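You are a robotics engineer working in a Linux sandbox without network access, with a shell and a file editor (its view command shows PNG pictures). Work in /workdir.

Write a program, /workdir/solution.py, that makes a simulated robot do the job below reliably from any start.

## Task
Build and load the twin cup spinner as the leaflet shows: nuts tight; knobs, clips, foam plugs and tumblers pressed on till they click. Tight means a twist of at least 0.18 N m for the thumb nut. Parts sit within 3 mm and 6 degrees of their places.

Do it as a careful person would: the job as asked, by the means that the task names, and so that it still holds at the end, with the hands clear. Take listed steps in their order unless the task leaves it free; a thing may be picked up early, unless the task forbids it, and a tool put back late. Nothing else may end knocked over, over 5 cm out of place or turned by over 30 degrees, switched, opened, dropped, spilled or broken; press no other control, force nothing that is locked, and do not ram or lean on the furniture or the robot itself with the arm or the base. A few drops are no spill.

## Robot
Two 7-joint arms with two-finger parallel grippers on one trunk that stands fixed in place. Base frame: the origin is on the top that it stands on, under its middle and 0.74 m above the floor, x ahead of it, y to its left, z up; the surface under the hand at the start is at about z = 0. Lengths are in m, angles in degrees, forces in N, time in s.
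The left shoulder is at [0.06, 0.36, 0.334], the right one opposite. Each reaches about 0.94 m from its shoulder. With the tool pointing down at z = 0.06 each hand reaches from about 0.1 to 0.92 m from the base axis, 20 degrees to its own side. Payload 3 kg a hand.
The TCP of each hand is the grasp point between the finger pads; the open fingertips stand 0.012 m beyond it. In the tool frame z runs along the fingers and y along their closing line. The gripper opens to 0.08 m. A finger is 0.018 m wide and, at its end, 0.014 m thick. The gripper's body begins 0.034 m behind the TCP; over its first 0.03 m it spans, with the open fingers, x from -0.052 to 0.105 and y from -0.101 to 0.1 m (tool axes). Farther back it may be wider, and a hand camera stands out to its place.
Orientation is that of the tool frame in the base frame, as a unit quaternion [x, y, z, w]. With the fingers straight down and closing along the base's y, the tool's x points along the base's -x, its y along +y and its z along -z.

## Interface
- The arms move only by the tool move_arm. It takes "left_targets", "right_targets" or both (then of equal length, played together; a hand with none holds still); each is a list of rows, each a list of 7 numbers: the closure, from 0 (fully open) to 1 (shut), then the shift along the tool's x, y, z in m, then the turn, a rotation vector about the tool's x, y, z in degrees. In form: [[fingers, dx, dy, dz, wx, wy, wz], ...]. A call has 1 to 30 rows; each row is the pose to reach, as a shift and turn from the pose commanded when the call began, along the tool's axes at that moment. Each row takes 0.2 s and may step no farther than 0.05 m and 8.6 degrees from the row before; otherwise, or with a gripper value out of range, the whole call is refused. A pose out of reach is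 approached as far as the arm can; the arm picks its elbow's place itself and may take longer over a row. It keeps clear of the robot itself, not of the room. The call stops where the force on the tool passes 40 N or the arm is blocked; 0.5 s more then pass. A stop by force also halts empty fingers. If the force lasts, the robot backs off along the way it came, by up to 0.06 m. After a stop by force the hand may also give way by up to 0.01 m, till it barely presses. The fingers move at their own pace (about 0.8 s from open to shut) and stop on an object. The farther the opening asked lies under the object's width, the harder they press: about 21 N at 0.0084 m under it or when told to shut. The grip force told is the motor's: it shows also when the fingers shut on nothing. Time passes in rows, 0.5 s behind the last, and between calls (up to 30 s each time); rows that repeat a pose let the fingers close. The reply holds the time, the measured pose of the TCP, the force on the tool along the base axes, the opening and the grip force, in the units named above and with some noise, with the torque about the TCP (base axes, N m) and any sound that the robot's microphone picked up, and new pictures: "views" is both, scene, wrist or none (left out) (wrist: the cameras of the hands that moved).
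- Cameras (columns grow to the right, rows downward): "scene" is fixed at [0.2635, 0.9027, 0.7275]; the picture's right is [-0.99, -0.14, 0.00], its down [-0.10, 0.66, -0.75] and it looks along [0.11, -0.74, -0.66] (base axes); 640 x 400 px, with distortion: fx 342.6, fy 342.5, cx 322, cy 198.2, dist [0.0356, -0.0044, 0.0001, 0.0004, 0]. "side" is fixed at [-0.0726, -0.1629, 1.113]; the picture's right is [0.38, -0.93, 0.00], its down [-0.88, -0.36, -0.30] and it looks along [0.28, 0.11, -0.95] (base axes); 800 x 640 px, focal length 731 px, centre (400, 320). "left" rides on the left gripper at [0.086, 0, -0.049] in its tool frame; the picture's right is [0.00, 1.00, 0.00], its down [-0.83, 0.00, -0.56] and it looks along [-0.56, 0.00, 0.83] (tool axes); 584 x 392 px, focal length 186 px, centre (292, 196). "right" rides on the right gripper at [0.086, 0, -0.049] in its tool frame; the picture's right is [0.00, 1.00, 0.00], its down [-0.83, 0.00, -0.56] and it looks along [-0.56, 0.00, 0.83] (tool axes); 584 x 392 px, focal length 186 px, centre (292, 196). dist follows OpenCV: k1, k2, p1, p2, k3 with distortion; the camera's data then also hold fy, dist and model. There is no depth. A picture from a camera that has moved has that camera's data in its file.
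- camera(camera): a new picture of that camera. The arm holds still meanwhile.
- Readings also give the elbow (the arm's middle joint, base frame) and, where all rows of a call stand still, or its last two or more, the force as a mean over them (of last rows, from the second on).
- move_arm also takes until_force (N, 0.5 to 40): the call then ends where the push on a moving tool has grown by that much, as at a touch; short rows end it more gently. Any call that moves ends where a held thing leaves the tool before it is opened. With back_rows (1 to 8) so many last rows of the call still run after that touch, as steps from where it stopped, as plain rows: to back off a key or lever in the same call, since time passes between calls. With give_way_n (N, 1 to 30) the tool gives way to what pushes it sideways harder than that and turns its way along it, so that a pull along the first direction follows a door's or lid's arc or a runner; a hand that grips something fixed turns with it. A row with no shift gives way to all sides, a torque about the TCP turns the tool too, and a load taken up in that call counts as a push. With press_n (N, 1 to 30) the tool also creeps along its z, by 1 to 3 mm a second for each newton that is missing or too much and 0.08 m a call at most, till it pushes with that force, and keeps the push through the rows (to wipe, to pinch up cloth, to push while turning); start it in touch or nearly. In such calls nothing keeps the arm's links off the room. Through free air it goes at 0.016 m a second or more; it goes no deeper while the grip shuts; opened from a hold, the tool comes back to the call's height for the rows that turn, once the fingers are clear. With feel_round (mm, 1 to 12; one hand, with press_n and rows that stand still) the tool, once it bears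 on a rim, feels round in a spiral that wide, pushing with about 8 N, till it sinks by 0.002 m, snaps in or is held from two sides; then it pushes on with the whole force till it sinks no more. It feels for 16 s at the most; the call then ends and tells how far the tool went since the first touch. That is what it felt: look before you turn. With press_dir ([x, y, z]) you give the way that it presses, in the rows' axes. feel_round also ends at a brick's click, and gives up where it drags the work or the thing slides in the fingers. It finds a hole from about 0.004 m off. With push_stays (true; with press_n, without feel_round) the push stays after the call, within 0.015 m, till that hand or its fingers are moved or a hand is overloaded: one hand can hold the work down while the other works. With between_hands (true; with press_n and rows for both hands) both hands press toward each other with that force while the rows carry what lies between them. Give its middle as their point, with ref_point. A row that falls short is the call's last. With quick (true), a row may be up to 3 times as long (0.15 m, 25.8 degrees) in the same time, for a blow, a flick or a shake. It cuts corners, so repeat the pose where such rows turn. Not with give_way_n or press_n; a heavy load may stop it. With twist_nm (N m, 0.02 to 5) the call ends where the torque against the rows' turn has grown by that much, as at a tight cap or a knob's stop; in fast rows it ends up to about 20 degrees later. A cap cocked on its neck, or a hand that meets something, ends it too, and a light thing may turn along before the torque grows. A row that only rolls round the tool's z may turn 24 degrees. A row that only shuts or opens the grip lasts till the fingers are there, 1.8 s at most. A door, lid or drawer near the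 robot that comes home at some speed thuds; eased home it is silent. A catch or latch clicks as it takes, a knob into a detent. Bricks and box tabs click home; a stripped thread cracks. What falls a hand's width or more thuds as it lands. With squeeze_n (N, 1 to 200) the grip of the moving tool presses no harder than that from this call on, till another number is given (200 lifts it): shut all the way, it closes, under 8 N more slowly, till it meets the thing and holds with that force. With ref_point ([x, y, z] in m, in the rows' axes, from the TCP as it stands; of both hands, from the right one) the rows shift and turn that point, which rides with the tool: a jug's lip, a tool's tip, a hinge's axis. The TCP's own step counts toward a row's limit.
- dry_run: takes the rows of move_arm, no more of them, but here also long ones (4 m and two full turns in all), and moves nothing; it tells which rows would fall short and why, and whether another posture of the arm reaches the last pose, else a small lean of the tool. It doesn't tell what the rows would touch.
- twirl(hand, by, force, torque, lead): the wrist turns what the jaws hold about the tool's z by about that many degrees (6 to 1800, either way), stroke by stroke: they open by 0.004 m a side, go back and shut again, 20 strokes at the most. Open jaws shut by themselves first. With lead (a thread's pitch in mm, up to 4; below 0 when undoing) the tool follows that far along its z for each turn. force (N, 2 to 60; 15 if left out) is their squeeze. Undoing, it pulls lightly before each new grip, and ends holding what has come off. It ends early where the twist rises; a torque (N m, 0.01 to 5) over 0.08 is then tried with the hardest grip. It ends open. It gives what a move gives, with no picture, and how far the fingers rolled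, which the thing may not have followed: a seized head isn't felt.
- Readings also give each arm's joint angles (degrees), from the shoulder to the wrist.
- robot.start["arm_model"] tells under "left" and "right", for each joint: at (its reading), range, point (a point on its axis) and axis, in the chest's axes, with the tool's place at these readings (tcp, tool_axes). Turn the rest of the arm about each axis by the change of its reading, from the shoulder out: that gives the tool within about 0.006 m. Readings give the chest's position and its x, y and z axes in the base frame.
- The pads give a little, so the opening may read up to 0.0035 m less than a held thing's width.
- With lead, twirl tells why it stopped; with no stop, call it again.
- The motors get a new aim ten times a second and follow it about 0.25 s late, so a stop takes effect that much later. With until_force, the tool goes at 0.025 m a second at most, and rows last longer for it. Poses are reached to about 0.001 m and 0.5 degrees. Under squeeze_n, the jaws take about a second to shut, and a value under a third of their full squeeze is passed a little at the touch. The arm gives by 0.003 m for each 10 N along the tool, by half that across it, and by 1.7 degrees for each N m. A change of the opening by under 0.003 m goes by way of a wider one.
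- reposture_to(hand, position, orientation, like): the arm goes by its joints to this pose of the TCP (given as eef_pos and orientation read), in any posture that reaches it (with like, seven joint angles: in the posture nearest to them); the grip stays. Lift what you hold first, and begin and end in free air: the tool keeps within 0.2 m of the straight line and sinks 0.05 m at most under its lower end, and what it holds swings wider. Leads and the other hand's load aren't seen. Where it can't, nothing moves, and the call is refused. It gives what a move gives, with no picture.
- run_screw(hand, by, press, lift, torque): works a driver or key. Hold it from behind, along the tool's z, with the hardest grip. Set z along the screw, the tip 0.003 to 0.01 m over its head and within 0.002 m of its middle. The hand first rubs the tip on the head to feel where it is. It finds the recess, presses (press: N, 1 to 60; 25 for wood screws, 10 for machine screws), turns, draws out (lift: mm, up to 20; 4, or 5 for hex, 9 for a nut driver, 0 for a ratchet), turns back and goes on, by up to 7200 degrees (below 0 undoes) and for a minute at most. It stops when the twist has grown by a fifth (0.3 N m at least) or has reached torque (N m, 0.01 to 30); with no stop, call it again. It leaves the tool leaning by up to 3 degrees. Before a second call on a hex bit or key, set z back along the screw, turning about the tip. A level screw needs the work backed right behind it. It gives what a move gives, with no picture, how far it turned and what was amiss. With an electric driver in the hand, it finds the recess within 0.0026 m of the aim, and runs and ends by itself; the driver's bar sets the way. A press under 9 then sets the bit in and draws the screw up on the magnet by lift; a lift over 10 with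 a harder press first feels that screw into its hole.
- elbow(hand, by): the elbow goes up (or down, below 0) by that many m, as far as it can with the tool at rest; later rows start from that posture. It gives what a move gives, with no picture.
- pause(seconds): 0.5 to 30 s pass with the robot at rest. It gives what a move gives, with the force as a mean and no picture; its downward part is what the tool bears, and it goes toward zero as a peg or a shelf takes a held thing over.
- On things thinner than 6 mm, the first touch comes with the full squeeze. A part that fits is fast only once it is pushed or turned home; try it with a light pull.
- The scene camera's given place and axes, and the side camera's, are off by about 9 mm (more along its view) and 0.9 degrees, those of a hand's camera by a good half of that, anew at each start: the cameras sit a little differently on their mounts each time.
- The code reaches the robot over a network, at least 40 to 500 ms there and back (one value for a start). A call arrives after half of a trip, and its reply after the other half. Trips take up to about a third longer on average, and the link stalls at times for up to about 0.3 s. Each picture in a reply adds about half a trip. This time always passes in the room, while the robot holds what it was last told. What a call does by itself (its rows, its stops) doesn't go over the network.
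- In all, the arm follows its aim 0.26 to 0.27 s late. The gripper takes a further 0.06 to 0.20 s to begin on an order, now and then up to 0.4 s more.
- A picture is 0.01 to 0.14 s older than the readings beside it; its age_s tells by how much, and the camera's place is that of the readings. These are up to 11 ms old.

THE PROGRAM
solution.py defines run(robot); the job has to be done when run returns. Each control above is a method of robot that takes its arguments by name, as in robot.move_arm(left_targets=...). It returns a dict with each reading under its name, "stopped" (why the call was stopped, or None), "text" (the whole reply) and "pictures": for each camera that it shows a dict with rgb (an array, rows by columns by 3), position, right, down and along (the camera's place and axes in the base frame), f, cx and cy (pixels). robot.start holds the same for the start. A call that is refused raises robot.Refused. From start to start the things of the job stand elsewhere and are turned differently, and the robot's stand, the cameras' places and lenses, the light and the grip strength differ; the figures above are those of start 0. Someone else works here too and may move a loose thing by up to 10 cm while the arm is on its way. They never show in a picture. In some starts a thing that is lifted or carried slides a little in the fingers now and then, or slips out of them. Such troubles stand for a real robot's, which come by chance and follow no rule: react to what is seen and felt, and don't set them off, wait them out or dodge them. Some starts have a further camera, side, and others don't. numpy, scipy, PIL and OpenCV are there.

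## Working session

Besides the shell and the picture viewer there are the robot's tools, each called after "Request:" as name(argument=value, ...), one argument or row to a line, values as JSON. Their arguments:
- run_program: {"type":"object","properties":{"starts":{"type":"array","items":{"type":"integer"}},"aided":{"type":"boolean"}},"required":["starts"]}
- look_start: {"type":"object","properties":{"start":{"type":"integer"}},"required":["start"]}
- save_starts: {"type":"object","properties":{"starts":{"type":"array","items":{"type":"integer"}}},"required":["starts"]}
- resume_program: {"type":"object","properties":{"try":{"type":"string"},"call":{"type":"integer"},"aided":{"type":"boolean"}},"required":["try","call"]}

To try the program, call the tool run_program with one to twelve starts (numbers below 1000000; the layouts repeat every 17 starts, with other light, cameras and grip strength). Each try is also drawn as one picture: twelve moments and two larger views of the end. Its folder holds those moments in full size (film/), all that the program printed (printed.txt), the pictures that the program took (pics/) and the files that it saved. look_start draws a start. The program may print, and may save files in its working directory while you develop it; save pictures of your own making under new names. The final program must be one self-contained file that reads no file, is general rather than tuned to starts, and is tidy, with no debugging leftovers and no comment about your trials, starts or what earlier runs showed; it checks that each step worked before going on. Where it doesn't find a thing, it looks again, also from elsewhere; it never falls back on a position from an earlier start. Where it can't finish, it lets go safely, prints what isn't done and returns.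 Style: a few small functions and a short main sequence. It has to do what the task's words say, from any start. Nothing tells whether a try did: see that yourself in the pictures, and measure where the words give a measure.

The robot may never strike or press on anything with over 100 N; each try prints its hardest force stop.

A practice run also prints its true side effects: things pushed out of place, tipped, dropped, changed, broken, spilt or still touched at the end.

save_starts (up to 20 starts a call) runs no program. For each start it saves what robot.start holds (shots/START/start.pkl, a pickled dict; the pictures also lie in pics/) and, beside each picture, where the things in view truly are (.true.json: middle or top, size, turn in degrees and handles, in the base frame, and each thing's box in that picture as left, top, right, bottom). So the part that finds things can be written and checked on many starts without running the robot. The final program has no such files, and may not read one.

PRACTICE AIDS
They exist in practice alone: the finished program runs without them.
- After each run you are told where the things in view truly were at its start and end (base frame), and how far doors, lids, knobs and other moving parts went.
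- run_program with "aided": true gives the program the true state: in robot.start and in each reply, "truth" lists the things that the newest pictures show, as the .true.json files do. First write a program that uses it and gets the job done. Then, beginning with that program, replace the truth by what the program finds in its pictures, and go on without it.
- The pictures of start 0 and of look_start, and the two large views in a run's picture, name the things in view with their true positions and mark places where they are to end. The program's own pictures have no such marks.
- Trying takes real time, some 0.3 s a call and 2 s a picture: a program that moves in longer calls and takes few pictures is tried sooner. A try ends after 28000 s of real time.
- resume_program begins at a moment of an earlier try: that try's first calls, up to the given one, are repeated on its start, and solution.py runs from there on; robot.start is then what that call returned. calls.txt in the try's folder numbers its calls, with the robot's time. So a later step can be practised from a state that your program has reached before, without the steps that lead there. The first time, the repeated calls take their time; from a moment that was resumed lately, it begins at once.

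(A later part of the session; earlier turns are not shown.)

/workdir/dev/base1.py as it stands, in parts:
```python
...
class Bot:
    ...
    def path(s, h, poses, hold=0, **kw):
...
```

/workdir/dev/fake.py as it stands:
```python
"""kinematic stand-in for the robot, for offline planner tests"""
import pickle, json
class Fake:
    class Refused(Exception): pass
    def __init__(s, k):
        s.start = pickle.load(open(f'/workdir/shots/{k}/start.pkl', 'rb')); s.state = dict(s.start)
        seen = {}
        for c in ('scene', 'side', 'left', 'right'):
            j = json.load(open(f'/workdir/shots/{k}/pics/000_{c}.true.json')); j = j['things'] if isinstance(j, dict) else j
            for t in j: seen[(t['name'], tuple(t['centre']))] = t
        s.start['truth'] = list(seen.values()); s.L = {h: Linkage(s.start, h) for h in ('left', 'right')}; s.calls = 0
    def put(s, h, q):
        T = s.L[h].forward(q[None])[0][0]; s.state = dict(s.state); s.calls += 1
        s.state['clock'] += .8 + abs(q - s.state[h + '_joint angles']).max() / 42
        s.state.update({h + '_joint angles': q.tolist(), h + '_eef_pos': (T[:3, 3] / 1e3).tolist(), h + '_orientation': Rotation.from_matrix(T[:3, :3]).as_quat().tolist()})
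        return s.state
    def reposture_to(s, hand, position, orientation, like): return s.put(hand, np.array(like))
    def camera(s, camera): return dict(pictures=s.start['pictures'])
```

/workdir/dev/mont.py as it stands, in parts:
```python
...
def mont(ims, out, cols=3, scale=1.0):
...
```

Request:
run_program(
  starts=[17,18,19,20,21,22,23,24,25],
  aided=true,
)

```text
start 17: the program ran to its end; ended at 54 s after 37 calls; force stops 0; side effects: none; picture: runs/019_start17/film.png
truly, at the start (base frame, m): spinner base plate middle [0.29, 0.096, 0.01], turned -97.0 degrees; support bridge middle [0.272, 0.49, 0.021], turned -97.0 degrees; spinner motor middle [0.209, 0.377, 0.048], turned -98.0 degrees; bearing saddle middle [0.471, 0.436, 0.015], turned -81.0 degrees; drip tray middle [0.165, -0.223, 0.008], turned -94.0 degrees; pink collar arm middle [0.411, -0.25, 0.027], turned 178.0 degrees; spinner motor middle [0.323, 0.382, 0.048], turned -73.0 degrees; bearing saddle middle [0.549, 0.403, 0.015], turned -91.0 degrees; drip tray middle [0.3, -0.225, 0.008], turned -77.0 degrees; green collar arm middle [0.469, -0.252, 0.027], turned -2.0 degrees; speed knob middle [0.395, 0.336, 0.009], turned -102.0 degrees; keeper clip middle [0.492, 0.333, 0.027], turned -70.0 degrees; pink foam plug middle [0.248, -0.354, 0.064], turned -84.0 degrees; black skinny tumbler middle [0.343, -0.444, 0.065], turned -110.0 degrees; speed knob middle [0.392, 0.429, 0.009], turned -91.0 degrees; keeper clip middle [0.477, 0.392, 0.027], turned -85.0 degrees
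truly, at the end (base frame, m): spinner base plate middle [0.29, 0.096, 0.01], turned -97.0 degrees; support bridge middle [0.272, 0.49, 0.021], turned -97.0 degrees; spinner motor middle [0.209, 0.377, 0.048], turned -98.0 degrees; bearing saddle middle [0.471, 0.436, 0.015], turned -81.0 degrees; drip tray middle [0.165, -0.223, 0.008], turned -94.0 degrees; pink collar arm middle [0.411, -0.25, 0.027], turned 178.0 degrees; spinner motor middle [0.323, 0.382, 0.048], turned -73.0 degrees; bearing saddle middle [0.549, 0.403, 0.015], turned -91.0 degrees; drip tray middle [0.3, -0.225, 0.008], turned -77.0 degrees; green collar arm middle [0.469, -0.252, 0.027], turned -2.0 degrees; speed knob middle [0.395, 0.336, 0.009], turned -102.0 degrees; keeper clip middle [0.492, 0.333, 0.027], turned -70.0 degrees; pink foam plug middle [0.248, -0.354, 0.064], turned -84.0 degrees; black skinny tumbler middle [0.343, -0.444, 0.065], turned -110.0 degrees; speed knob middle [0.392, 0.429, 0.009], turned -91.0 degrees; keeper clip middle [0.477, 0.392, 0.027], turned -85.0 degrees
right 2 unreachable
clock 54.1

start 18: the program ran to its end; ended at 65 s after 35 calls; force stops 0; side effects: none; picture: runs/019_start18/film.png
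truly, at the start (base frame, m): spinner base plate middle [0.288, 0.081, 0.01], turned -76.0 degrees; support bridge middle [0.31, 0.501, 0.021], turned -86.0 degrees; spinner motor middle [0.218, 0.377, 0.048], turned -62.0 degrees; bearing saddle middle [0.469, 0.437, 0.015], turned -106.0 degrees; drip tray middle [0.183, -0.233, 0.008], turned -109.0 degrees; pink collar arm middle [0.446, -0.23, 0.027], turned -178.0 degrees; spinner motor middle [0.321, 0.4, 0.048], turned -89.0 degrees; bearing saddle middle [0.485, 0.504, 0.015], turned -115.0 degrees; drip tray middle [0.325, -0.227, 0.008], turned -80.0 degrees; green collar arm middle [0.504, -0.228, 0.027], turned 2.0 degrees; speed knob middle [0.482, 0.2, 0.009], turned -110.0 degrees; keeper clip middle [0.483, 0.313, 0.027], turned -87.0 degrees; pink foam plug middle [0.247, -0.373, 0.064], turned -128.0 degrees; black skinny tumbler middle [0.333, -0.444, 0.065], turned -108.0 degrees; speed knob middle [0.4, 0.394, 0.009], turned -102.0 degrees; keeper clip middle [0.513, 0.379, 0.027], turned -129.0 degrees
truly, at the end (base frame, m): spinner base plate middle [0.288, 0.081, 0.01], turned -76.0 degrees; support bridge middle [0.31, 0.501, 0.021], turned -86.0 degrees; spinner motor middle [0.218, 0.377, 0.048], turned -62.0 degrees; bearing saddle middle [0.469, 0.437, 0.015], turned -106.0 degrees; drip tray middle [0.183, -0.233, 0.008], turned -109.0 degrees; pink collar arm middle [0.446, -0.23, 0.027], turned -178.0 degrees; spinner motor middle [0.321, 0.4, 0.048], turned -89.0 degrees; bearing saddle middle [0.485, 0.504, 0.015], turned -115.0 degrees; drip tray middle [0.325, -0.227, 0.008], turned -80.0 degrees; green collar arm middle [0.504, -0.228, 0.027], turned 2.0 degrees; speed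 knob middle [0.482, 0.2, 0.009], turned -110.0 degrees; keeper clip middle [0.483, 0.313, 0.027], turned -87.0 degrees; pink foam plug middle [0.247, -0.373, 0.064], turned -128.0 degrees; black skinny tumbler middle [0.333, -0.444, 0.065], turned -108.0 degrees; speed knob middle [0.4, 0.394, 0.009], turned -102.0 degrees; keeper clip middle [0.513, 0.379, 0.027], turned -129.0 degrees
right 2 unreachable
clock 64.3

start 19: the program ran to its end; ended at 60 s after 33 calls; force stops 0; side effects: none; picture: runs/019_start19/film.png
truly, at the start (base frame, m): spinner base plate middle [0.354, -0.407, 0.01], turned -90.0 degrees; support bridge middle [0.193, 0.001, 0.021], turned -91.0 degrees; spinner motor middle [0.18, -0.185, 0.048], turned -68.0 degrees; bearing saddle middle [0.505, -0.021, 0.015], turned -94.0 degrees; drip tray middle [0.122, -0.699, 0.008], turned -77.0 degrees; pink collar arm middle [0.451, -0.744, 0.027], turned 176.0 degrees; spinner motor middle [0.353, -0.127, 0.048], turned -86.0 degrees; bearing saddle middle [0.486, 0.035, 0.015], turned -93.0 degrees; drip tray middle [0.265, -0.72, 0.008], turned -75.0 degrees; green collar arm middle [0.509, -0.748, 0.027], turned -4.0 degrees; speed knob middle [0.291, -0.129, 0.009], turned -58.0 degrees; keeper clip middle [0.511, -0.165, 0.027], turned -99.0 degrees; pink foam plug middle [0.166, -0.826, 0.064], turned -65.0 degrees; black skinny tumbler middle [0.224, -0.938, 0.065], turned -120.0 degrees; speed knob middle [0.425, -0.124, 0.009], turned -114.0 degrees; keeper clip middle [0.597, -0.148, 0.027], turned -74.0 degrees
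truly, at the end (base frame, m): spinner base plate middle [0.354, -0.407, 0.01], turned -90.0 degrees; support bridge middle [0.193, 0.001, 0.021], turned -91.0 degrees; spinner motor middle [0.18, -0.185, 0.048], turned -68.0 degrees; bearing saddle middle [0.505, -0.021, 0.015], turned -94.0 degrees; drip tray middle [0.122, -0.699, 0.008], turned -77.0 degrees; pink collar arm middle [0.451, -0.744, 0.027], turned 176.0 degrees; spinner motor middle [0.353, -0.127, 0.048], turned -86.0 degrees; bearing saddle middle [0.486, 0.035, 0.015], turned -93.0 degrees; drip tray middle [0.265, -0.72, 0.008], turned -75.0 degrees; green collar arm middle [0.509, -0.748, 0.027], turned -4.0 degrees; speed knob middle [0.291, -0.129, 0.009], turned -58.0 degrees; keeper clip middle [0.511, -0.165, 0.027], turned -99.0 degrees; pink foam plug middle [0.166, -0.826, 0.064], turned -65.0 degrees; black skinny tumbler middle [0.224, -0.938, 0.065], turned -120.0 degrees; speed knob middle [0.425, -0.124, 0.009], turned -114.0 degrees; keeper clip middle [0.597, -0.148, 0.027], turned -74.0 degrees
left 6 unreachable
clock 59.1

start 20: the program ran to its end; ended at 47 s after 36 calls; force stops 0; side effects: none; picture: runs/019_start20/film.png
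truly, at the start (base frame, m): spinner base plate middle [0.371, -0.203, 0.01], turned -98.0 degrees; support bridge middle [0.277, 0.191, 0.021], turned -91.0 degrees; spinner motor middle [0.185, 0.054, 0.048], turned -109.0 degrees; bearing saddle middle [0.45, 0.175, 0.015], turned -90.0 degrees; drip tray middle [0.262, -0.502, 0.008], turned -96.0 degrees; pink collar arm middle [0.478, -0.553, 0.027], turned 159.0 degrees; spinner motor middle [0.329, 0.082, 0.048], turned -91.0 degrees; bearing saddle middle [0.56, 0.145, 0.015], turned -79.0 degrees; drip tray middle [0.356, -0.533, 0.008], turned -94.0 degrees; green collar arm middle [0.532, -0.573, 0.027], turned -21.0 degrees; speed knob middle [0.422, 0.027, 0.009], turned -87.0 degrees; keeper clip middle [0.478, 0.044, 0.027], turned -84.0 degrees; pink foam plug middle [0.208, -0.621, 0.064], turned -111.0 degrees; black skinny tumbler middle [0.318, -0.725, 0.065], turned -101.0 degrees; speed knob middle [0.413, 0.068, 0.009], turned -106.0 degrees; keeper clip middle [0.475, 0.094, 0.027], turned -84.0 degrees
truly, at the end (base frame, m): spinner base plate middle [0.371, -0.203, 0.01], turned -98.0 degrees; support bridge middle [0.277, 0.191, 0.021], turned -91.0 degrees; spinner motor middle [0.185, 0.054, 0.048], turned -109.0 degrees; bearing saddle middle [0.45, 0.175, 0.015], turned -90.0 degrees; drip tray middle [0.262, -0.502, 0.008], turned -96.0 degrees; pink collar arm middle [0.478, -0.553, 0.027], turned 159.0 degrees; spinner motor middle [0.329, 0.082, 0.048], turned -91.0 degrees; bearing saddle middle [0.56, 0.145, 0.015], turned -79.0 degrees; drip tray middle [0.356, -0.533, 0.008], turned -94.0 degrees; green collar arm middle [0.532, -0.573, 0.027], turned -21.0 degrees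; speed knob middle [0.422, 0.027, 0.009], turned -87.0 degrees; keeper clip middle [0.478, 0.044, 0.027], turned -84.0 degrees; pink foam plug middle [0.208, -0.621, 0.064], turned -111.0 degrees; black skinny tumbler middle [0.318, -0.725, 0.065], turned -101.0 degrees; speed knob middle [0.413, 0.068, 0.009], turned -106.0 degrees; keeper clip middle [0.475, 0.094, 0.027], turned -84.0 degrees
clock 47.1

start 21: the program ran to its end; ended at 51 s after 33 calls; force stops 0; side effects: none; picture: runs/019_start21/film.png
truly, at the start (base frame, m): spinner base plate middle [0.349, -0.422, 0.01], turned -98.0 degrees; support bridge middle [0.313, 0.004, 0.021], turned -95.0 degrees; spinner motor middle [0.203, -0.139, 0.048], turned -93.0 degrees; bearing saddle middle [0.567, -0.048, 0.015], turned -99.0 degrees; drip tray middle [0.161, -0.728, 0.008], turned -55.0 degrees; pink collar arm middle [0.441, -0.754, 0.027], turned -176.0 degrees; spinner motor middle [0.302, -0.119, 0.048], turned -102.0 degrees; bearing saddle middle [0.575, 0.001, 0.015], turned -102.0 degrees; drip tray middle [0.285, -0.732, 0.008], turned -99.0 degrees; green collar arm middle [0.499, -0.75, 0.027], turned 4.0 degrees; speed knob middle [0.394, -0.153, 0.009], turned -109.0 degrees; keeper clip middle [0.559, -0.167, 0.027], turned -99.0 degrees; pink foam plug middle [0.155, -0.861, 0.064], turned -77.0 degrees; black skinny tumbler middle [0.193, -0.955, 0.065], turned -108.0 degrees; speed knob middle [0.439, -0.19, 0.009], turned -68.0 degrees; keeper clip middle [0.491, -0.147, 0.027], turned -88.0 degrees
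truly, at the end (base frame, m): spinner base plate middle [0.349, -0.422, 0.01], turned -98.0 degrees; support bridge middle [0.313, 0.004, 0.021], turned -95.0 degrees; spinner motor middle [0.203, -0.139, 0.048], turned -93.0 degrees; bearing saddle middle [0.567, -0.048, 0.015], turned -99.0 degrees; drip tray middle [0.161, -0.728, 0.008], turned -55.0 degrees; pink collar arm middle [0.441, -0.754, 0.027], turned -176.0 degrees; spinner motor middle [0.302, -0.119, 0.048], turned -102.0 degrees; bearing saddle middle [0.575, 0.001, 0.015], turned -102.0 degrees; drip tray middle [0.285, -0.732, 0.008], turned -99.0 degrees; green collar arm middle [0.499, -0.75, 0.027], turned 4.0 degrees; speed knob middle [0.394, -0.153, 0.009], turned -109.0 degrees; keeper clip middle [0.559, -0.167, 0.027], turned -99.0 degrees; pink foam plug middle [0.155, -0.861, 0.064], turned -77.0 degrees; black skinny tumbler middle [0.193, -0.955, 0.065], turned -108.0 degrees; speed knob middle [0.439, -0.19, 0.009], turned -68.0 degrees; keeper clip middle [0.491, -0.147, 0.027], turned -88.0 degrees
left 6 unreachable
clock 50.8

start 22: the program ran to its end; ended at 46 s after 32 calls; force stops 0; side effects: none; picture: runs/019_start22/film.png
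truly, at the start (base frame, m): spinner base plate middle [0.348, -0.414, 0.01], turned -76.0 degrees; support bridge middle [0.285, -0.008, 0.021], turned -80.0 degrees; spinner motor middle [0.184, -0.116, 0.048], turned -100.0 degrees; bearing saddle middle [0.428, -0.039, 0.015], turned -93.0 degrees; drip tray middle [0.146, -0.671, 0.008], turned -82.0 degrees; pink collar arm middle [0.413, -0.744, 0.027], turned 176.0 degrees; spinner motor middle [0.346, -0.119, 0.048], turned -93.0 degrees; bearing saddle middle [0.544, 0.03, 0.015], turned -91.0 degrees; drip tray middle [0.256, -0.715, 0.008], turned -109.0 degrees; green collar arm middle [0.471, -0.748, 0.027], turned -4.0 degrees; speed knob middle [0.438, -0.17, 0.009], turned -89.0 degrees; keeper clip middle [0.527, -0.166, 0.027], turned -61.0 degrees; pink foam plug middle [0.168, -0.873, 0.064], turned -57.0 degrees; black skinny tumbler middle [0.435, -0.974, 0.065], turned -112.0 degrees; speed knob middle [0.412, -0.099, 0.009], turned -78.0 degrees; keeper clip middle [0.514, -0.09, 0.027], turned -103.0 degrees
truly, at the end (base frame, m): spinner base plate middle [0.348, -0.414, 0.01], turned -76.0 degrees; support bridge middle [0.285, -0.008, 0.021], turned -80.0 degrees; spinner motor middle [0.184, -0.116, 0.048], turned -100.0 degrees; bearing saddle middle [0.428, -0.039, 0.015], turned -93.0 degrees; drip tray middle [0.146, -0.671, 0.008], turned -82.0 degrees; pink collar arm middle [0.413, -0.744, 0.027], turned 176.0 degrees; spinner motor middle [0.346, -0.119, 0.048], turned -93.0 degrees; bearing saddle middle [0.544, 0.03, 0.015], turned -91.0 degrees; drip tray middle [0.256, -0.715, 0.008], turned -109.0 degrees; green collar arm middle [0.471, -0.748, 0.027], turned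 -4.0 degrees; speed knob middle [0.438, -0.17, 0.009], turned -89.0 degrees; keeper clip middle [0.527, -0.166, 0.027], turned -61.0 degrees; pink foam plug middle [0.168, -0.873, 0.064], turned -57.0 degrees; black skinny tumbler middle [0.435, -0.974, 0.065], turned -112.0 degrees; speed knob middle [0.412, -0.099, 0.009], turned -78.0 degrees; keeper clip middle [0.514, -0.09, 0.027], turned -103.0 degrees
left 6 unreachable
clock 45.9

start 23: the program ran to its end; ended at 61 s after 34 calls; force stops 0; side effects: none; picture: runs/019_start23/film.png
truly, at the start (base frame, m): spinner base plate middle [0.25, -0.381, 0.01], turned -98.0 degrees; support bridge middle [0.251, 0.046, 0.021], turned -100.0 degrees; spinner motor middle [0.121, -0.064, 0.048], turned -106.0 degrees; bearing saddle middle [0.41, 0.017, 0.015], turned -99.0 degrees; drip tray middle [0.209, -0.674, 0.008], turned -90.0 degrees; pink collar arm middle [0.359, -0.699, 0.027], turned -176.0 degrees; spinner motor middle [0.277, -0.059, 0.048], turned -93.0 degrees; bearing saddle middle [0.395, 0.08, 0.015], turned -95.0 degrees; drip tray middle [0.29, -0.67, 0.008], turned -90.0 degrees; green collar arm middle [0.417, -0.695, 0.027], turned 4.0 degrees; speed knob middle [0.423, -0.113, 0.009], turned -99.0 degrees; keeper clip middle [0.422, -0.169, 0.027], turned -89.0 degrees; pink foam plug middle [0.087, -0.695, 0.064], turned -88.0 degrees; black skinny tumbler middle [0.368, -0.918, 0.065], turned -93.0 degrees; speed knob middle [0.405, -0.026, 0.009], turned -79.0 degrees; keeper clip middle [0.481, -0.098, 0.027], turned -88.0 degrees
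truly, at the end (base frame, m): spinner base plate middle [0.25, -0.381, 0.01], turned -98.0 degrees; support bridge middle [0.251, 0.046, 0.021], turned -100.0 degrees; spinner motor middle [0.121, -0.064, 0.048], turned -106.0 degrees; bearing saddle middle [0.41, 0.017, 0.015], turned -99.0 degrees; drip tray middle [0.209, -0.674, 0.008], turned -90.0 degrees; pink collar arm middle [0.359, -0.699, 0.027], turned -176.0 degrees; spinner motor middle [0.277, -0.059, 0.048], turned -93.0 degrees; bearing saddle middle [0.395, 0.08, 0.015], turned -95.0 degrees; drip tray middle [0.29, -0.67, 0.008], turned -90.0 degrees; green collar arm middle [0.417, -0.695, 0.027], turned 4.0 degrees; speed knob middle [0.423, -0.113, 0.009], turned -99.0 degrees; keeper clip middle [0.422, -0.169, 0.027], turned -89.0 degrees; pink foam plug middle [0.087, -0.695, 0.064], turned -88.0 degrees; black skinny tumbler middle [0.368, -0.918, 0.065], turned -93.0 degrees; speed knob middle [0.405, -0.026, 0.009], turned -79.0 degrees; keeper clip middle [0.481, -0.098, 0.027], turned -88.0 degrees
right 6 unreachable
clock 60.5

start 24: the program ran to its end; ended at 43 s after 35 calls; force stops 0; side effects: none; picture: runs/019_start24/film.png
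truly, at the start (base frame, m): spinner base plate middle [0.341, 0.077, 0.01], turned -104.0 degrees; support bridge middle [0.315, 0.49, 0.021], turned -90.0 degrees; spinner motor middle [0.204, 0.388, 0.048], turned -82.0 degrees; bearing saddle middle [0.462, 0.447, 0.015], turned -100.0 degrees; drip tray middle [0.187, -0.223, 0.008], turned -97.0 degrees; pink collar arm middle [0.479, -0.243, 0.027], turned 162.0 degrees; spinner motor middle [0.341, 0.373, 0.048], turned -101.0 degrees; bearing saddle middle [0.572, 0.447, 0.015], turned -111.0 degrees; drip tray middle [0.292, -0.235, 0.008], turned -90.0 degrees; green collar arm middle [0.534, -0.261, 0.027], turned -18.0 degrees; speed knob middle [0.408, 0.342, 0.009], turned -91.0 degrees; keeper clip middle [0.494, 0.327, 0.027], turned -84.0 degrees; pink foam plug middle [0.258, -0.354, 0.064], turned -73.0 degrees; black skinny tumbler middle [0.23, -0.45, 0.065], turned -95.0 degrees; speed knob middle [0.419, 0.384, 0.009], turned -85.0 degrees; keeper clip middle [0.566, 0.393, 0.027], turned -101.0 degrees
truly, at the end (base frame, m): spinner base plate middle [0.341, 0.077, 0.01], turned -104.0 degrees; support bridge middle [0.315, 0.49, 0.021], turned -90.0 degrees; spinner motor middle [0.204, 0.388, 0.048], turned -82.0 degrees; bearing saddle middle [0.462, 0.447, 0.015], turned -100.0 degrees; drip tray middle [0.187, -0.223, 0.008], turned -97.0 degrees; pink collar arm middle [0.479, -0.243, 0.027], turned 162.0 degrees; spinner motor middle [0.341, 0.373, 0.048], turned -101.0 degrees; bearing saddle middle [0.572, 0.447, 0.015], turned -111.0 degrees; drip tray middle [0.292, -0.235, 0.008], turned -90.0 degrees; green collar arm middle [0.534, -0.261, 0.027], turned -18.0 degrees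; speed knob middle [0.408, 0.342, 0.009], turned -91.0 degrees; keeper clip middle [0.494, 0.327, 0.027], turned -84.0 degrees; pink foam plug middle [0.258, -0.354, 0.064], turned -73.0 degrees; black skinny tumbler middle [0.23, -0.45, 0.065], turned -95.0 degrees; speed knob middle [0.419, 0.384, 0.009], turned -85.0 degrees; keeper clip middle [0.566, 0.393, 0.027], turned -101.0 degrees
clock 42.7

start 25: the program ran to its end; ended at 51 s after 34 calls; force stops 0; side effects: none; picture: runs/019_start25/film.png
truly, at the start (base frame, m): spinner base plate middle [0.365, -0.32, 0.01], turned -98.0 degrees; support bridge middle [0.308, 0.109, 0.021], turned -91.0 degrees; spinner motor middle [0.184, 0.006, 0.048], turned -90.0 degrees; bearing saddle middle [0.548, 0.013, 0.015], turned -102.0 degrees; drip tray middle [0.155, -0.617, 0.008], turned -83.0 degrees; pink collar arm middle [0.449, -0.631, 0.027], turned -180.0 degrees; spinner motor middle [0.334, -0.014, 0.048], turned -100.0 degrees; bearing saddle middle [0.457, 0.152, 0.015], turned -125.0 degrees; drip tray middle [0.357, -0.612, 0.008], turned -77.0 degrees; green collar arm middle [0.507, -0.63, 0.027], turned 0.0 degrees; speed knob middle [0.415, -0.049, 0.009], turned -87.0 degrees; keeper clip middle [0.485, -0.057, 0.027], turned -109.0 degrees; pink foam plug middle [0.24, -0.759, 0.064], turned -65.0 degrees; black skinny tumbler middle [0.391, -0.872, 0.065], turned -124.0 degrees; speed knob middle [0.401, 0.025, 0.009], turned -84.0 degrees; keeper clip middle [0.478, 0.009, 0.027], turned -77.0 degrees
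truly, at the end (base frame, m): spinner base plate middle [0.365, -0.32, 0.01], turned -98.0 degrees; support bridge middle [0.308, 0.109, 0.021], turned -91.0 degrees; spinner motor middle [0.184, 0.006, 0.048], turned -90.0 degrees; bearing saddle middle [0.548, 0.013, 0.015], turned -102.0 degrees; drip tray middle [0.155, -0.617, 0.008], turned -83.0 degrees; pink collar arm middle [0.449, -0.631, 0.027], turned -180.0 degrees; spinner motor middle [0.334, -0.014, 0.048], turned -100.0 degrees; bearing saddle middle [0.457, 0.152, 0.015], turned -125.0 degrees; drip tray middle [0.357, -0.612, 0.008], turned -77.0 degrees; green collar arm middle [0.507, -0.63, 0.027], turned 0.0 degrees; speed knob middle [0.415, -0.049, 0.009], turned -87.0 degrees; keeper clip middle [0.485, -0.057, 0.027], turned -109.0 degrees; pink foam plug middle [0.24, -0.759, 0.064], turned -65.0 degrees; black skinny tumbler middle [0.391, -0.872, 0.065], turned -124.0 degrees; speed knob middle [0.401, 0.025, 0.009], turned -84.0 degrees; keeper clip middle [0.478, 0.009, 0.027], turned -77.0 degrees
clock 50.8
```

Request:
run_program(
  starts=[26,27,28,29,30,31,32,33],
  aided=true,
)

```text
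start 26: the program ran to its end; ended at 44 s after 32 calls; force stops 0; side effects: none; picture: runs/020_start26/film.png
truly, at the start (base frame, m): spinner base plate middle [0.358, -0.41, 0.01], turned -85.0 degrees; support bridge middle [0.297, 0.003, 0.021], turned -97.0 degrees; spinner motor middle [0.163, -0.105, 0.048], turned -79.0 degrees; bearing saddle middle [0.423, -0.035, 0.015], turned -56.0 degrees; drip tray middle [0.141, -0.643, 0.008], turned -56.0 degrees; pink collar arm middle [0.456, -0.755, 0.027], turned 173.0 degrees; spinner motor middle [0.29, -0.11, 0.048], turned -98.0 degrees; bearing saddle middle [0.517, 0.044, 0.015], turned -79.0 degrees; drip tray middle [0.289, -0.711, 0.008], turned -58.0 degrees; green collar arm middle [0.514, -0.762, 0.027], turned -7.0 degrees; speed knob middle [0.392, -0.158, 0.009], turned -67.0 degrees; keeper clip middle [0.489, -0.177, 0.027], turned -81.0 degrees; pink foam plug middle [0.273, -0.853, 0.064], turned -96.0 degrees; black skinny tumbler middle [0.185, -0.885, 0.065], turned -100.0 degrees; speed knob middle [0.472, -0.087, 0.009], turned -111.0 degrees; keeper clip middle [0.526, -0.084, 0.027], turned -80.0 degrees
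truly, at the end (base frame, m): spinner base plate middle [0.358, -0.41, 0.01], turned -85.0 degrees; support bridge middle [0.297, 0.003, 0.021], turned -97.0 degrees; spinner motor middle [0.163, -0.105, 0.048], turned -79.0 degrees; bearing saddle middle [0.423, -0.035, 0.015], turned -56.0 degrees; drip tray middle [0.141, -0.643, 0.008], turned -56.0 degrees; pink collar arm middle [0.456, -0.755, 0.027], turned 173.0 degrees; spinner motor middle [0.29, -0.11, 0.048], turned -98.0 degrees; bearing saddle middle [0.517, 0.044, 0.015], turned -79.0 degrees; drip tray middle [0.289, -0.711, 0.008], turned -58.0 degrees; green collar arm middle [0.514, -0.762, 0.027], turned -7.0 degrees; speed knob middle [0.392, -0.158, 0.009], turned -67.0 degrees; keeper clip middle [0.489, -0.177, 0.027], turned -81.0 degrees; pink foam plug middle [0.273, -0.853, 0.064], turned -96.0 degrees; black skinny tumbler middle [0.185, -0.885, 0.065], turned -100.0 degrees; speed knob middle [0.472, -0.087, 0.009], turned -111.0 degrees; keeper clip middle [0.526, -0.084, 0.027], turned -80.0 degrees
left 6 unreachable
clock 43.4

start 27: the program ran to its end; ended at 51 s after 33 calls; force stops 0; side effects: none; picture: runs/020_start27/film.png
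truly, at the start (base frame, m): spinner base plate middle [0.325, -0.402, 0.01], turned -95.0 degrees; support bridge middle [0.262, 0.001, 0.021], turned -90.0 degrees; spinner motor middle [0.163, -0.105, 0.048], turned -115.0 degrees; bearing saddle middle [0.432, -0.043, 0.015], turned -86.0 degrees; drip tray middle [0.132, -0.653, 0.008], turned -89.0 degrees; pink collar arm middle [0.453, -0.755, 0.027], turned -168.0 degrees; spinner motor middle [0.297, -0.113, 0.048], turned -78.0 degrees; bearing saddle middle [0.574, 0.019, 0.015], turned -54.0 degrees; drip tray middle [0.27, -0.707, 0.008], turned -60.0 degrees; green collar arm middle [0.51, -0.743, 0.027], turned 12.0 degrees; speed knob middle [0.376, -0.12, 0.009], turned -86.0 degrees; keeper clip middle [0.502, -0.172, 0.027], turned -97.0 degrees; pink foam plug middle [0.189, -0.884, 0.064], turned -105.0 degrees; black skinny tumbler middle [0.336, -0.943, 0.065], turned -84.0 degrees; speed knob middle [0.423, -0.134, 0.009], turned -127.0 degrees; keeper clip middle [0.558, -0.114, 0.027], turned -112.0 degrees
truly, at the end (base frame, m): spinner base plate middle [0.325, -0.402, 0.01], turned -95.0 degrees; support bridge middle [0.262, 0.001, 0.021], turned -90.0 degrees; spinner motor middle [0.163, -0.105, 0.048], turned -115.0 degrees; bearing saddle middle [0.432, -0.043, 0.015], turned -86.0 degrees; drip tray middle [0.132, -0.653, 0.008], turned -89.0 degrees; pink collar arm middle [0.453, -0.755, 0.027], turned -168.0 degrees; spinner motor middle [0.297, -0.113, 0.048], turned -78.0 degrees; bearing saddle middle [0.574, 0.019, 0.015], turned -54.0 degrees; drip tray middle [0.27, -0.707, 0.008], turned -60.0 degrees; green collar arm middle [0.51, -0.743, 0.027], turned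 12.0 degrees; speed knob middle [0.376, -0.12, 0.009], turned -86.0 degrees; keeper clip middle [0.502, -0.172, 0.027], turned -97.0 degrees; pink foam plug middle [0.189, -0.884, 0.064], turned -105.0 degrees; black skinny tumbler middle [0.336, -0.943, 0.065], turned -84.0 degrees; speed knob middle [0.423, -0.134, 0.009], turned -127.0 degrees; keeper clip middle [0.558, -0.114, 0.027], turned -112.0 degrees
left 6 unreachable
clock 51.1

start 28: the program ran to its end; ended at 53 s after 35 calls; force stops 0; side effects: none; picture: runs/020_start28/film.png
truly, at the start (base frame, m): spinner base plate middle [0.364, -0.222, 0.01], turned -76.0 degrees; support bridge middle [0.198, 0.191, 0.021], turned -101.0 degrees; spinner motor middle [0.158, 0.062, 0.048], turned -112.0 degrees; bearing saddle middle [0.57, 0.039, 0.015], turned -66.0 degrees; drip tray middle [0.198, -0.534, 0.008], turned -86.0 degrees; pink collar arm middle [0.471, -0.548, 0.027], turned 171.0 degrees; spinner motor middle [0.328, 0.095, 0.048], turned -94.0 degrees; bearing saddle middle [0.553, 0.19, 0.015], turned -102.0 degrees; drip tray middle [0.339, -0.522, 0.008], turned -117.0 degrees; green collar arm middle [0.529, -0.558, 0.027], turned -9.0 degrees; speed knob middle [0.44, 0.015, 0.009], turned -106.0 degrees; keeper clip middle [0.509, 0.044, 0.027], turned -94.0 degrees; pink foam plug middle [0.241, -0.665, 0.064], turned -100.0 degrees; black skinny tumbler middle [0.289, -0.753, 0.065], turned -54.0 degrees; speed knob middle [0.438, 0.134, 0.009], turned -92.0 degrees; keeper clip middle [0.527, 0.103, 0.027], turned -78.0 degrees
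truly, at the end (base frame, m): spinner base plate middle [0.364, -0.222, 0.01], turned -76.0 degrees; support bridge middle [0.198, 0.191, 0.021], turned -101.0 degrees; spinner motor middle [0.158, 0.062, 0.048], turned -112.0 degrees; bearing saddle middle [0.57, 0.039, 0.015], turned -66.0 degrees; drip tray middle [0.198, -0.534, 0.008], turned -86.0 degrees; pink collar arm middle [0.471, -0.548, 0.027], turned 171.0 degrees; spinner motor middle [0.328, 0.095, 0.048], turned -94.0 degrees; bearing saddle middle [0.553, 0.19, 0.015], turned -102.0 degrees; drip tray middle [0.339, -0.522, 0.008], turned -117.0 degrees; green collar arm middle [0.529, -0.558, 0.027], turned -9.0 degrees; speed knob middle [0.44, 0.015, 0.009], turned -106.0 degrees; keeper clip middle [0.509, 0.044, 0.027], turned -94.0 degrees; pink foam plug middle [0.241, -0.665, 0.064], turned -100.0 degrees; black skinny tumbler middle [0.289, -0.753, 0.065], turned -54.0 degrees; speed knob middle [0.438, 0.134, 0.009], turned -92.0 degrees; keeper clip middle [0.527, 0.103, 0.027], turned -78.0 degrees
clock 52.5

start 29: the program ran to its end; ended at 49 s after 33 calls; force stops 0; side effects: none; picture: runs/020_start29/film.png
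truly, at the start (base frame, m): spinner base plate middle [0.364, -0.412, 0.01], turned -97.0 degrees; support bridge middle [0.292, -0.004, 0.021], turned -100.0 degrees; spinner motor middle [0.252, -0.113, 0.048], turned -76.0 degrees; bearing saddle middle [0.506, -0.017, 0.015], turned -111.0 degrees; drip tray middle [0.179, -0.606, 0.008], turned -78.0 degrees; pink collar arm middle [0.412, -0.741, 0.027], turned 172.0 degrees; spinner motor middle [0.352, -0.12, 0.048], turned -91.0 degrees; bearing saddle middle [0.435, -0.062, 0.015], turned -71.0 degrees; drip tray middle [0.303, -0.721, 0.008], turned -74.0 degrees; green collar arm middle [0.47, -0.749, 0.027], turned -8.0 degrees; speed knob middle [0.455, -0.164, 0.009], turned -99.0 degrees; keeper clip middle [0.539, -0.173, 0.027], turned -93.0 degrees; pink foam plug middle [0.125, -0.739, 0.064], turned -98.0 degrees; black skinny tumbler middle [0.255, -0.973, 0.065], turned -77.0 degrees; speed knob middle [0.445, -0.123, 0.009], turned -96.0 degrees; keeper clip middle [0.536, -0.081, 0.027], turned -102.0 degrees
truly, at the end (base frame, m): spinner base plate middle [0.364, -0.412, 0.01], turned -97.0 degrees; support bridge middle [0.292, -0.004, 0.021], turned -100.0 degrees; spinner motor middle [0.252, -0.113, 0.048], turned -76.0 degrees; bearing saddle middle [0.506, -0.017, 0.015], turned -111.0 degrees; drip tray middle [0.179, -0.606, 0.008], turned -78.0 degrees; pink collar arm middle [0.412, -0.741, 0.027], turned 172.0 degrees; spinner motor middle [0.352, -0.12, 0.048], turned -91.0 degrees; bearing saddle middle [0.435, -0.062, 0.015], turned -71.0 degrees; drip tray middle [0.303, -0.721, 0.008], turned -74.0 degrees; green collar arm middle [0.47, -0.749, 0.027], turned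 -8.0 degrees; speed knob middle [0.455, -0.164, 0.009], turned -99.0 degrees; keeper clip middle [0.539, -0.173, 0.027], turned -93.0 degrees; pink foam plug middle [0.125, -0.739, 0.064], turned -98.0 degrees; black skinny tumbler middle [0.255, -0.973, 0.065], turned -77.0 degrees; speed knob middle [0.445, -0.123, 0.009], turned -96.0 degrees; keeper clip middle [0.536, -0.081, 0.027], turned -102.0 degrees
left 6 unreachable
clock 48.6

start 30: the program ran to its end; ended at 59 s after 34 calls; force stops 0; side effects: none; picture: runs/020_start30/film.png
truly, at the start (base frame, m): spinner base plate middle [0.322, -0.404, 0.01], turned -84.0 degrees; support bridge middle [0.302, 0.0, 0.021], turned -85.0 degrees; spinner motor middle [0.234, -0.123, 0.048], turned -79.0 degrees; bearing saddle middle [0.489, -0.045, 0.015], turned -123.0 degrees; drip tray middle [0.207, -0.734, 0.008], turned -113.0 degrees; pink collar arm middle [0.418, -0.729, 0.027], turned 178.0 degrees; spinner motor middle [0.359, -0.114, 0.048], turned -89.0 degrees; bearing saddle middle [0.585, 0.012, 0.015], turned -120.0 degrees; drip tray middle [0.307, -0.691, 0.008], turned -87.0 degrees; green collar arm middle [0.476, -0.731, 0.027], turned -1.0 degrees; speed knob middle [0.481, -0.249, 0.009], turned -76.0 degrees; keeper clip middle [0.561, -0.184, 0.027], turned -64.0 degrees; pink foam plug middle [0.24, -0.888, 0.064], turned -74.0 degrees; black skinny tumbler middle [0.325, -0.935, 0.065], turned -65.0 degrees; speed knob middle [0.549, -0.12, 0.009], turned -79.0 degrees; keeper clip middle [0.488, -0.147, 0.027], turned -61.0 degrees
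truly, at the end (base frame, m): spinner base plate middle [0.322, -0.404, 0.01], turned -84.0 degrees; support bridge middle [0.302, 0.0, 0.021], turned -85.0 degrees; spinner motor middle [0.234, -0.123, 0.048], turned -79.0 degrees; bearing saddle middle [0.489, -0.045, 0.015], turned -123.0 degrees; drip tray middle [0.207, -0.734, 0.008], turned -113.0 degrees; pink collar arm middle [0.418, -0.729, 0.027], turned 178.0 degrees; spinner motor middle [0.359, -0.114, 0.048], turned -89.0 degrees; bearing saddle middle [0.585, 0.012, 0.015], turned -120.0 degrees; drip tray middle [0.307, -0.691, 0.008], turned -87.0 degrees; green collar arm middle [0.476, -0.731, 0.027], turned -1.0 degrees; speed knob middle [0.481, -0.249, 0.009], turned -76.0 degrees; keeper clip middle [0.561, -0.184, 0.027], turned -64.0 degrees; pink foam plug middle [0.24, -0.888, 0.064], turned -74.0 degrees; black skinny tumbler middle [0.325, -0.935, 0.065], turned -65.0 degrees; speed knob middle [0.549, -0.12, 0.009], turned -79.0 degrees; keeper clip middle [0.488, -0.147, 0.027], turned -61.0 degrees
left 6 unreachable
clock 58.6

start 31: the program ran to its end; ended at 62 s after 37 calls; force stops 0; side effects: none; picture: runs/020_start31/film.png
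truly, at the start (base frame, m): spinner base plate middle [0.291, -0.273, 0.01], turned -78.0 degrees; support bridge middle [0.237, 0.158, 0.021], turned -94.0 degrees; spinner motor middle [0.147, 0.047, 0.048], turned -75.0 degrees; bearing saddle middle [0.53, 0.009, 0.015], turned -91.0 degrees; drip tray middle [0.181, -0.59, 0.008], turned -85.0 degrees; pink collar arm middle [0.383, -0.58, 0.027], turned 177.0 degrees; spinner motor middle [0.276, 0.028, 0.048], turned -75.0 degrees; bearing saddle middle [0.489, 0.179, 0.015], turned -78.0 degrees; drip tray middle [0.274, -0.584, 0.008], turned -101.0 degrees; green collar arm middle [0.441, -0.584, 0.027], turned -3.0 degrees; speed knob middle [0.398, -0.016, 0.009], turned -86.0 degrees; keeper clip middle [0.45, -0.017, 0.027], turned -101.0 degrees; pink foam plug middle [0.117, -0.726, 0.064], turned -94.0 degrees; black skinny tumbler middle [0.257, -0.812, 0.065], turned -112.0 degrees; speed knob middle [0.353, -0.015, 0.009], turned -105.0 degrees; keeper clip middle [0.432, 0.066, 0.027], turned -74.0 degrees
truly, at the end (base frame, m): spinner base plate middle [0.291, -0.273, 0.01], turned -78.0 degrees; support bridge middle [0.237, 0.158, 0.021], turned -94.0 degrees; spinner motor middle [0.147, 0.047, 0.048], turned -75.0 degrees; bearing saddle middle [0.53, 0.009, 0.015], turned -91.0 degrees; drip tray middle [0.181, -0.59, 0.008], turned -85.0 degrees; pink collar arm middle [0.383, -0.58, 0.027], turned 177.0 degrees; spinner motor middle [0.276, 0.028, 0.048], turned -75.0 degrees; bearing saddle middle [0.489, 0.179, 0.015], turned -78.0 degrees; drip tray middle [0.274, -0.584, 0.008], turned -101.0 degrees; green collar arm middle [0.441, -0.584, 0.027], turned -3.0 degrees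; speed knob middle [0.398, -0.016, 0.009], turned -86.0 degrees; keeper clip middle [0.45, -0.017, 0.027], turned -101.0 degrees; pink foam plug middle [0.117, -0.726, 0.064], turned -94.0 degrees; black skinny tumbler middle [0.257, -0.812, 0.065], turned -112.0 degrees; speed knob middle [0.353, -0.015, 0.009], turned -105.0 degrees; keeper clip middle [0.432, 0.066, 0.027], turned -74.0 degrees
clock 61.6

start 32: the program ran to its end; ended at 47 s after 32 calls; force stops 0; side effects: none; picture: runs/020_start32/film.png
truly, at the start (base frame, m): spinner base plate middle [0.368, -0.403, 0.01], turned -81.0 degrees; support bridge middle [0.307, 0.0, 0.021], turned -90.0 degrees; spinner motor middle [0.18, -0.105, 0.048], turned -61.0 degrees; bearing saddle middle [0.555, -0.08, 0.015], turned -92.0 degrees; drip tray middle [0.168, -0.687, 0.008], turned -108.0 degrees; pink collar arm middle [0.429, -0.74, 0.027], turned 166.0 degrees; spinner motor middle [0.297, -0.113, 0.048], turned -81.0 degrees; bearing saddle middle [0.499, 0.046, 0.015], turned -91.0 degrees; drip tray middle [0.265, -0.731, 0.008], turned -93.0 degrees; green collar arm middle [0.485, -0.755, 0.027], turned -14.0 degrees; speed knob middle [0.464, -0.172, 0.009], turned -92.0 degrees; keeper clip middle [0.522, -0.16, 0.027], turned -103.0 degrees; pink foam plug middle [0.205, -0.872, 0.064], turned -120.0 degrees; black skinny tumbler middle [0.356, -0.967, 0.065], turned -114.0 degrees; speed knob middle [0.381, -0.132, 0.009], turned -102.0 degrees; keeper clip middle [0.469, -0.056, 0.027], turned -64.0 degrees
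truly, at the end (base frame, m): spinner base plate middle [0.368, -0.403, 0.01], turned -81.0 degrees; support bridge middle [0.307, 0.0, 0.021], turned -90.0 degrees; spinner motor middle [0.18, -0.105, 0.048], turned -61.0 degrees; bearing saddle middle [0.555, -0.08, 0.015], turned -92.0 degrees; drip tray middle [0.168, -0.687, 0.008], turned -108.0 degrees; pink collar arm middle [0.429, -0.74, 0.027], turned 166.0 degrees; spinner motor middle [0.297, -0.113, 0.048], turned -81.0 degrees; bearing saddle middle [0.499, 0.046, 0.015], turned -91.0 degrees; drip tray middle [0.265, -0.731, 0.008], turned -93.0 degrees; green collar arm middle [0.485, -0.755, 0.027], turned -14.0 degrees; speed knob middle [0.464, -0.172, 0.009], turned -92.0 degrees; keeper clip middle [0.522, -0.16, 0.027], turned -103.0 degrees; pink foam plug middle [0.205, -0.872, 0.064], turned -120.0 degrees; black skinny tumbler middle [0.356, -0.967, 0.065], turned -114.0 degrees; speed knob middle [0.381, -0.132, 0.009], turned -102.0 degrees; keeper clip middle [0.469, -0.056, 0.027], turned -64.0 degrees
left 6 unreachable
clock 47.0

start 33: the program ran to its end; ended at 52 s after 37 calls; force stops 0; side effects: none; picture: runs/020_start33/film.png
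truly, at the start (base frame, m): spinner base plate middle [0.363, -0.219, 0.01], turned -83.0 degrees; support bridge middle [0.212, 0.203, 0.021], turned -98.0 degrees; spinner motor middle [0.215, 0.089, 0.048], turned -68.0 degrees; bearing saddle middle [0.511, 0.17, 0.015], turned -100.0 degrees; drip tray middle [0.206, -0.525, 0.008], turned -80.0 degrees; pink collar arm middle [0.454, -0.54, 0.027], turned 168.0 degrees; spinner motor middle [0.349, 0.095, 0.048], turned -81.0 degrees; bearing saddle middle [0.549, 0.231, 0.015], turned -70.0 degrees; drip tray middle [0.313, -0.514, 0.008], turned -77.0 degrees; green collar arm middle [0.511, -0.553, 0.027], turned -12.0 degrees; speed knob middle [0.42, 0.035, 0.009], turned -96.0 degrees; keeper clip middle [0.478, 0.033, 0.027], turned -83.0 degrees; pink foam plug middle [0.233, -0.676, 0.064], turned -111.0 degrees; black skinny tumbler middle [0.341, -0.731, 0.065], turned -122.0 degrees; speed knob middle [0.535, 0.026, 0.009], turned -118.0 degrees; keeper clip middle [0.47, 0.12, 0.027], turned -100.0 degrees
truly, at the end (base frame, m): spinner base plate middle [0.363, -0.219, 0.01], turned -83.0 degrees; support bridge middle [0.212, 0.203, 0.021], turned -98.0 degrees; spinner motor middle [0.215, 0.089, 0.048], turned -68.0 degrees; bearing saddle middle [0.511, 0.17, 0.015], turned -100.0 degrees; drip tray middle [0.206, -0.525, 0.008], turned -80.0 degrees; pink collar arm middle [0.454, -0.54, 0.027], turned 168.0 degrees; spinner motor middle [0.349, 0.095, 0.048], turned -81.0 degrees; bearing saddle middle [0.549, 0.231, 0.015], turned -70.0 degrees; drip tray middle [0.313, -0.514, 0.008], turned -77.0 degrees; green collar arm middle [0.511, -0.553, 0.027], turned -12.0 degrees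; speed knob middle [0.42, 0.035, 0.009], turned -96.0 degrees; keeper clip middle [0.478, 0.033, 0.027], turned -83.0 degrees; pink foam plug middle [0.233, -0.676, 0.064], turned -111.0 degrees; black skinny tumbler middle [0.341, -0.731, 0.065], turned -122.0 degrees; speed knob middle [0.535, 0.026, 0.009], turned -118.0 degrees; keeper clip middle [0.47, 0.12, 0.027], turned -100.0 degrees
clock 51.4
```

```bash
cd /workdir
cat > dev/sv.py <<'EOF'
import pickle,glob,cv2,numpy as np
def load(k):
    d=pickle.load(open(glob.glob(f'/workdir/runs/0[12][90]_start{k}/survey.pkl')[0],'rb'))
    for p in d['pics']+list(d['fixed'].values()): p['rgb']=cv2.imdecode(p['png'],1)
    return d
EOF
python - <<'EOF'
import sys; sys.path.insert(0,'/workdir/dev')
from sv import *; from mont import mont
d=load(22); print([(p['hand'],p['tag']) for p in d['pics']])
mont([p['rgb'] for p in d['pics'][2:14]],'/workdir/v/f.png',3)
EOF
```

```text
[('left', 'start'), ('right', 'start'), ('right', 0), ('right', 1), ('right', 2), ('right', 3), ('right', 4), ('right', 5), ('right', 6), ('left', 0), ('left', 1), ('left', 2), ('left', 3), ('left', 4), ('left', 5)]
```

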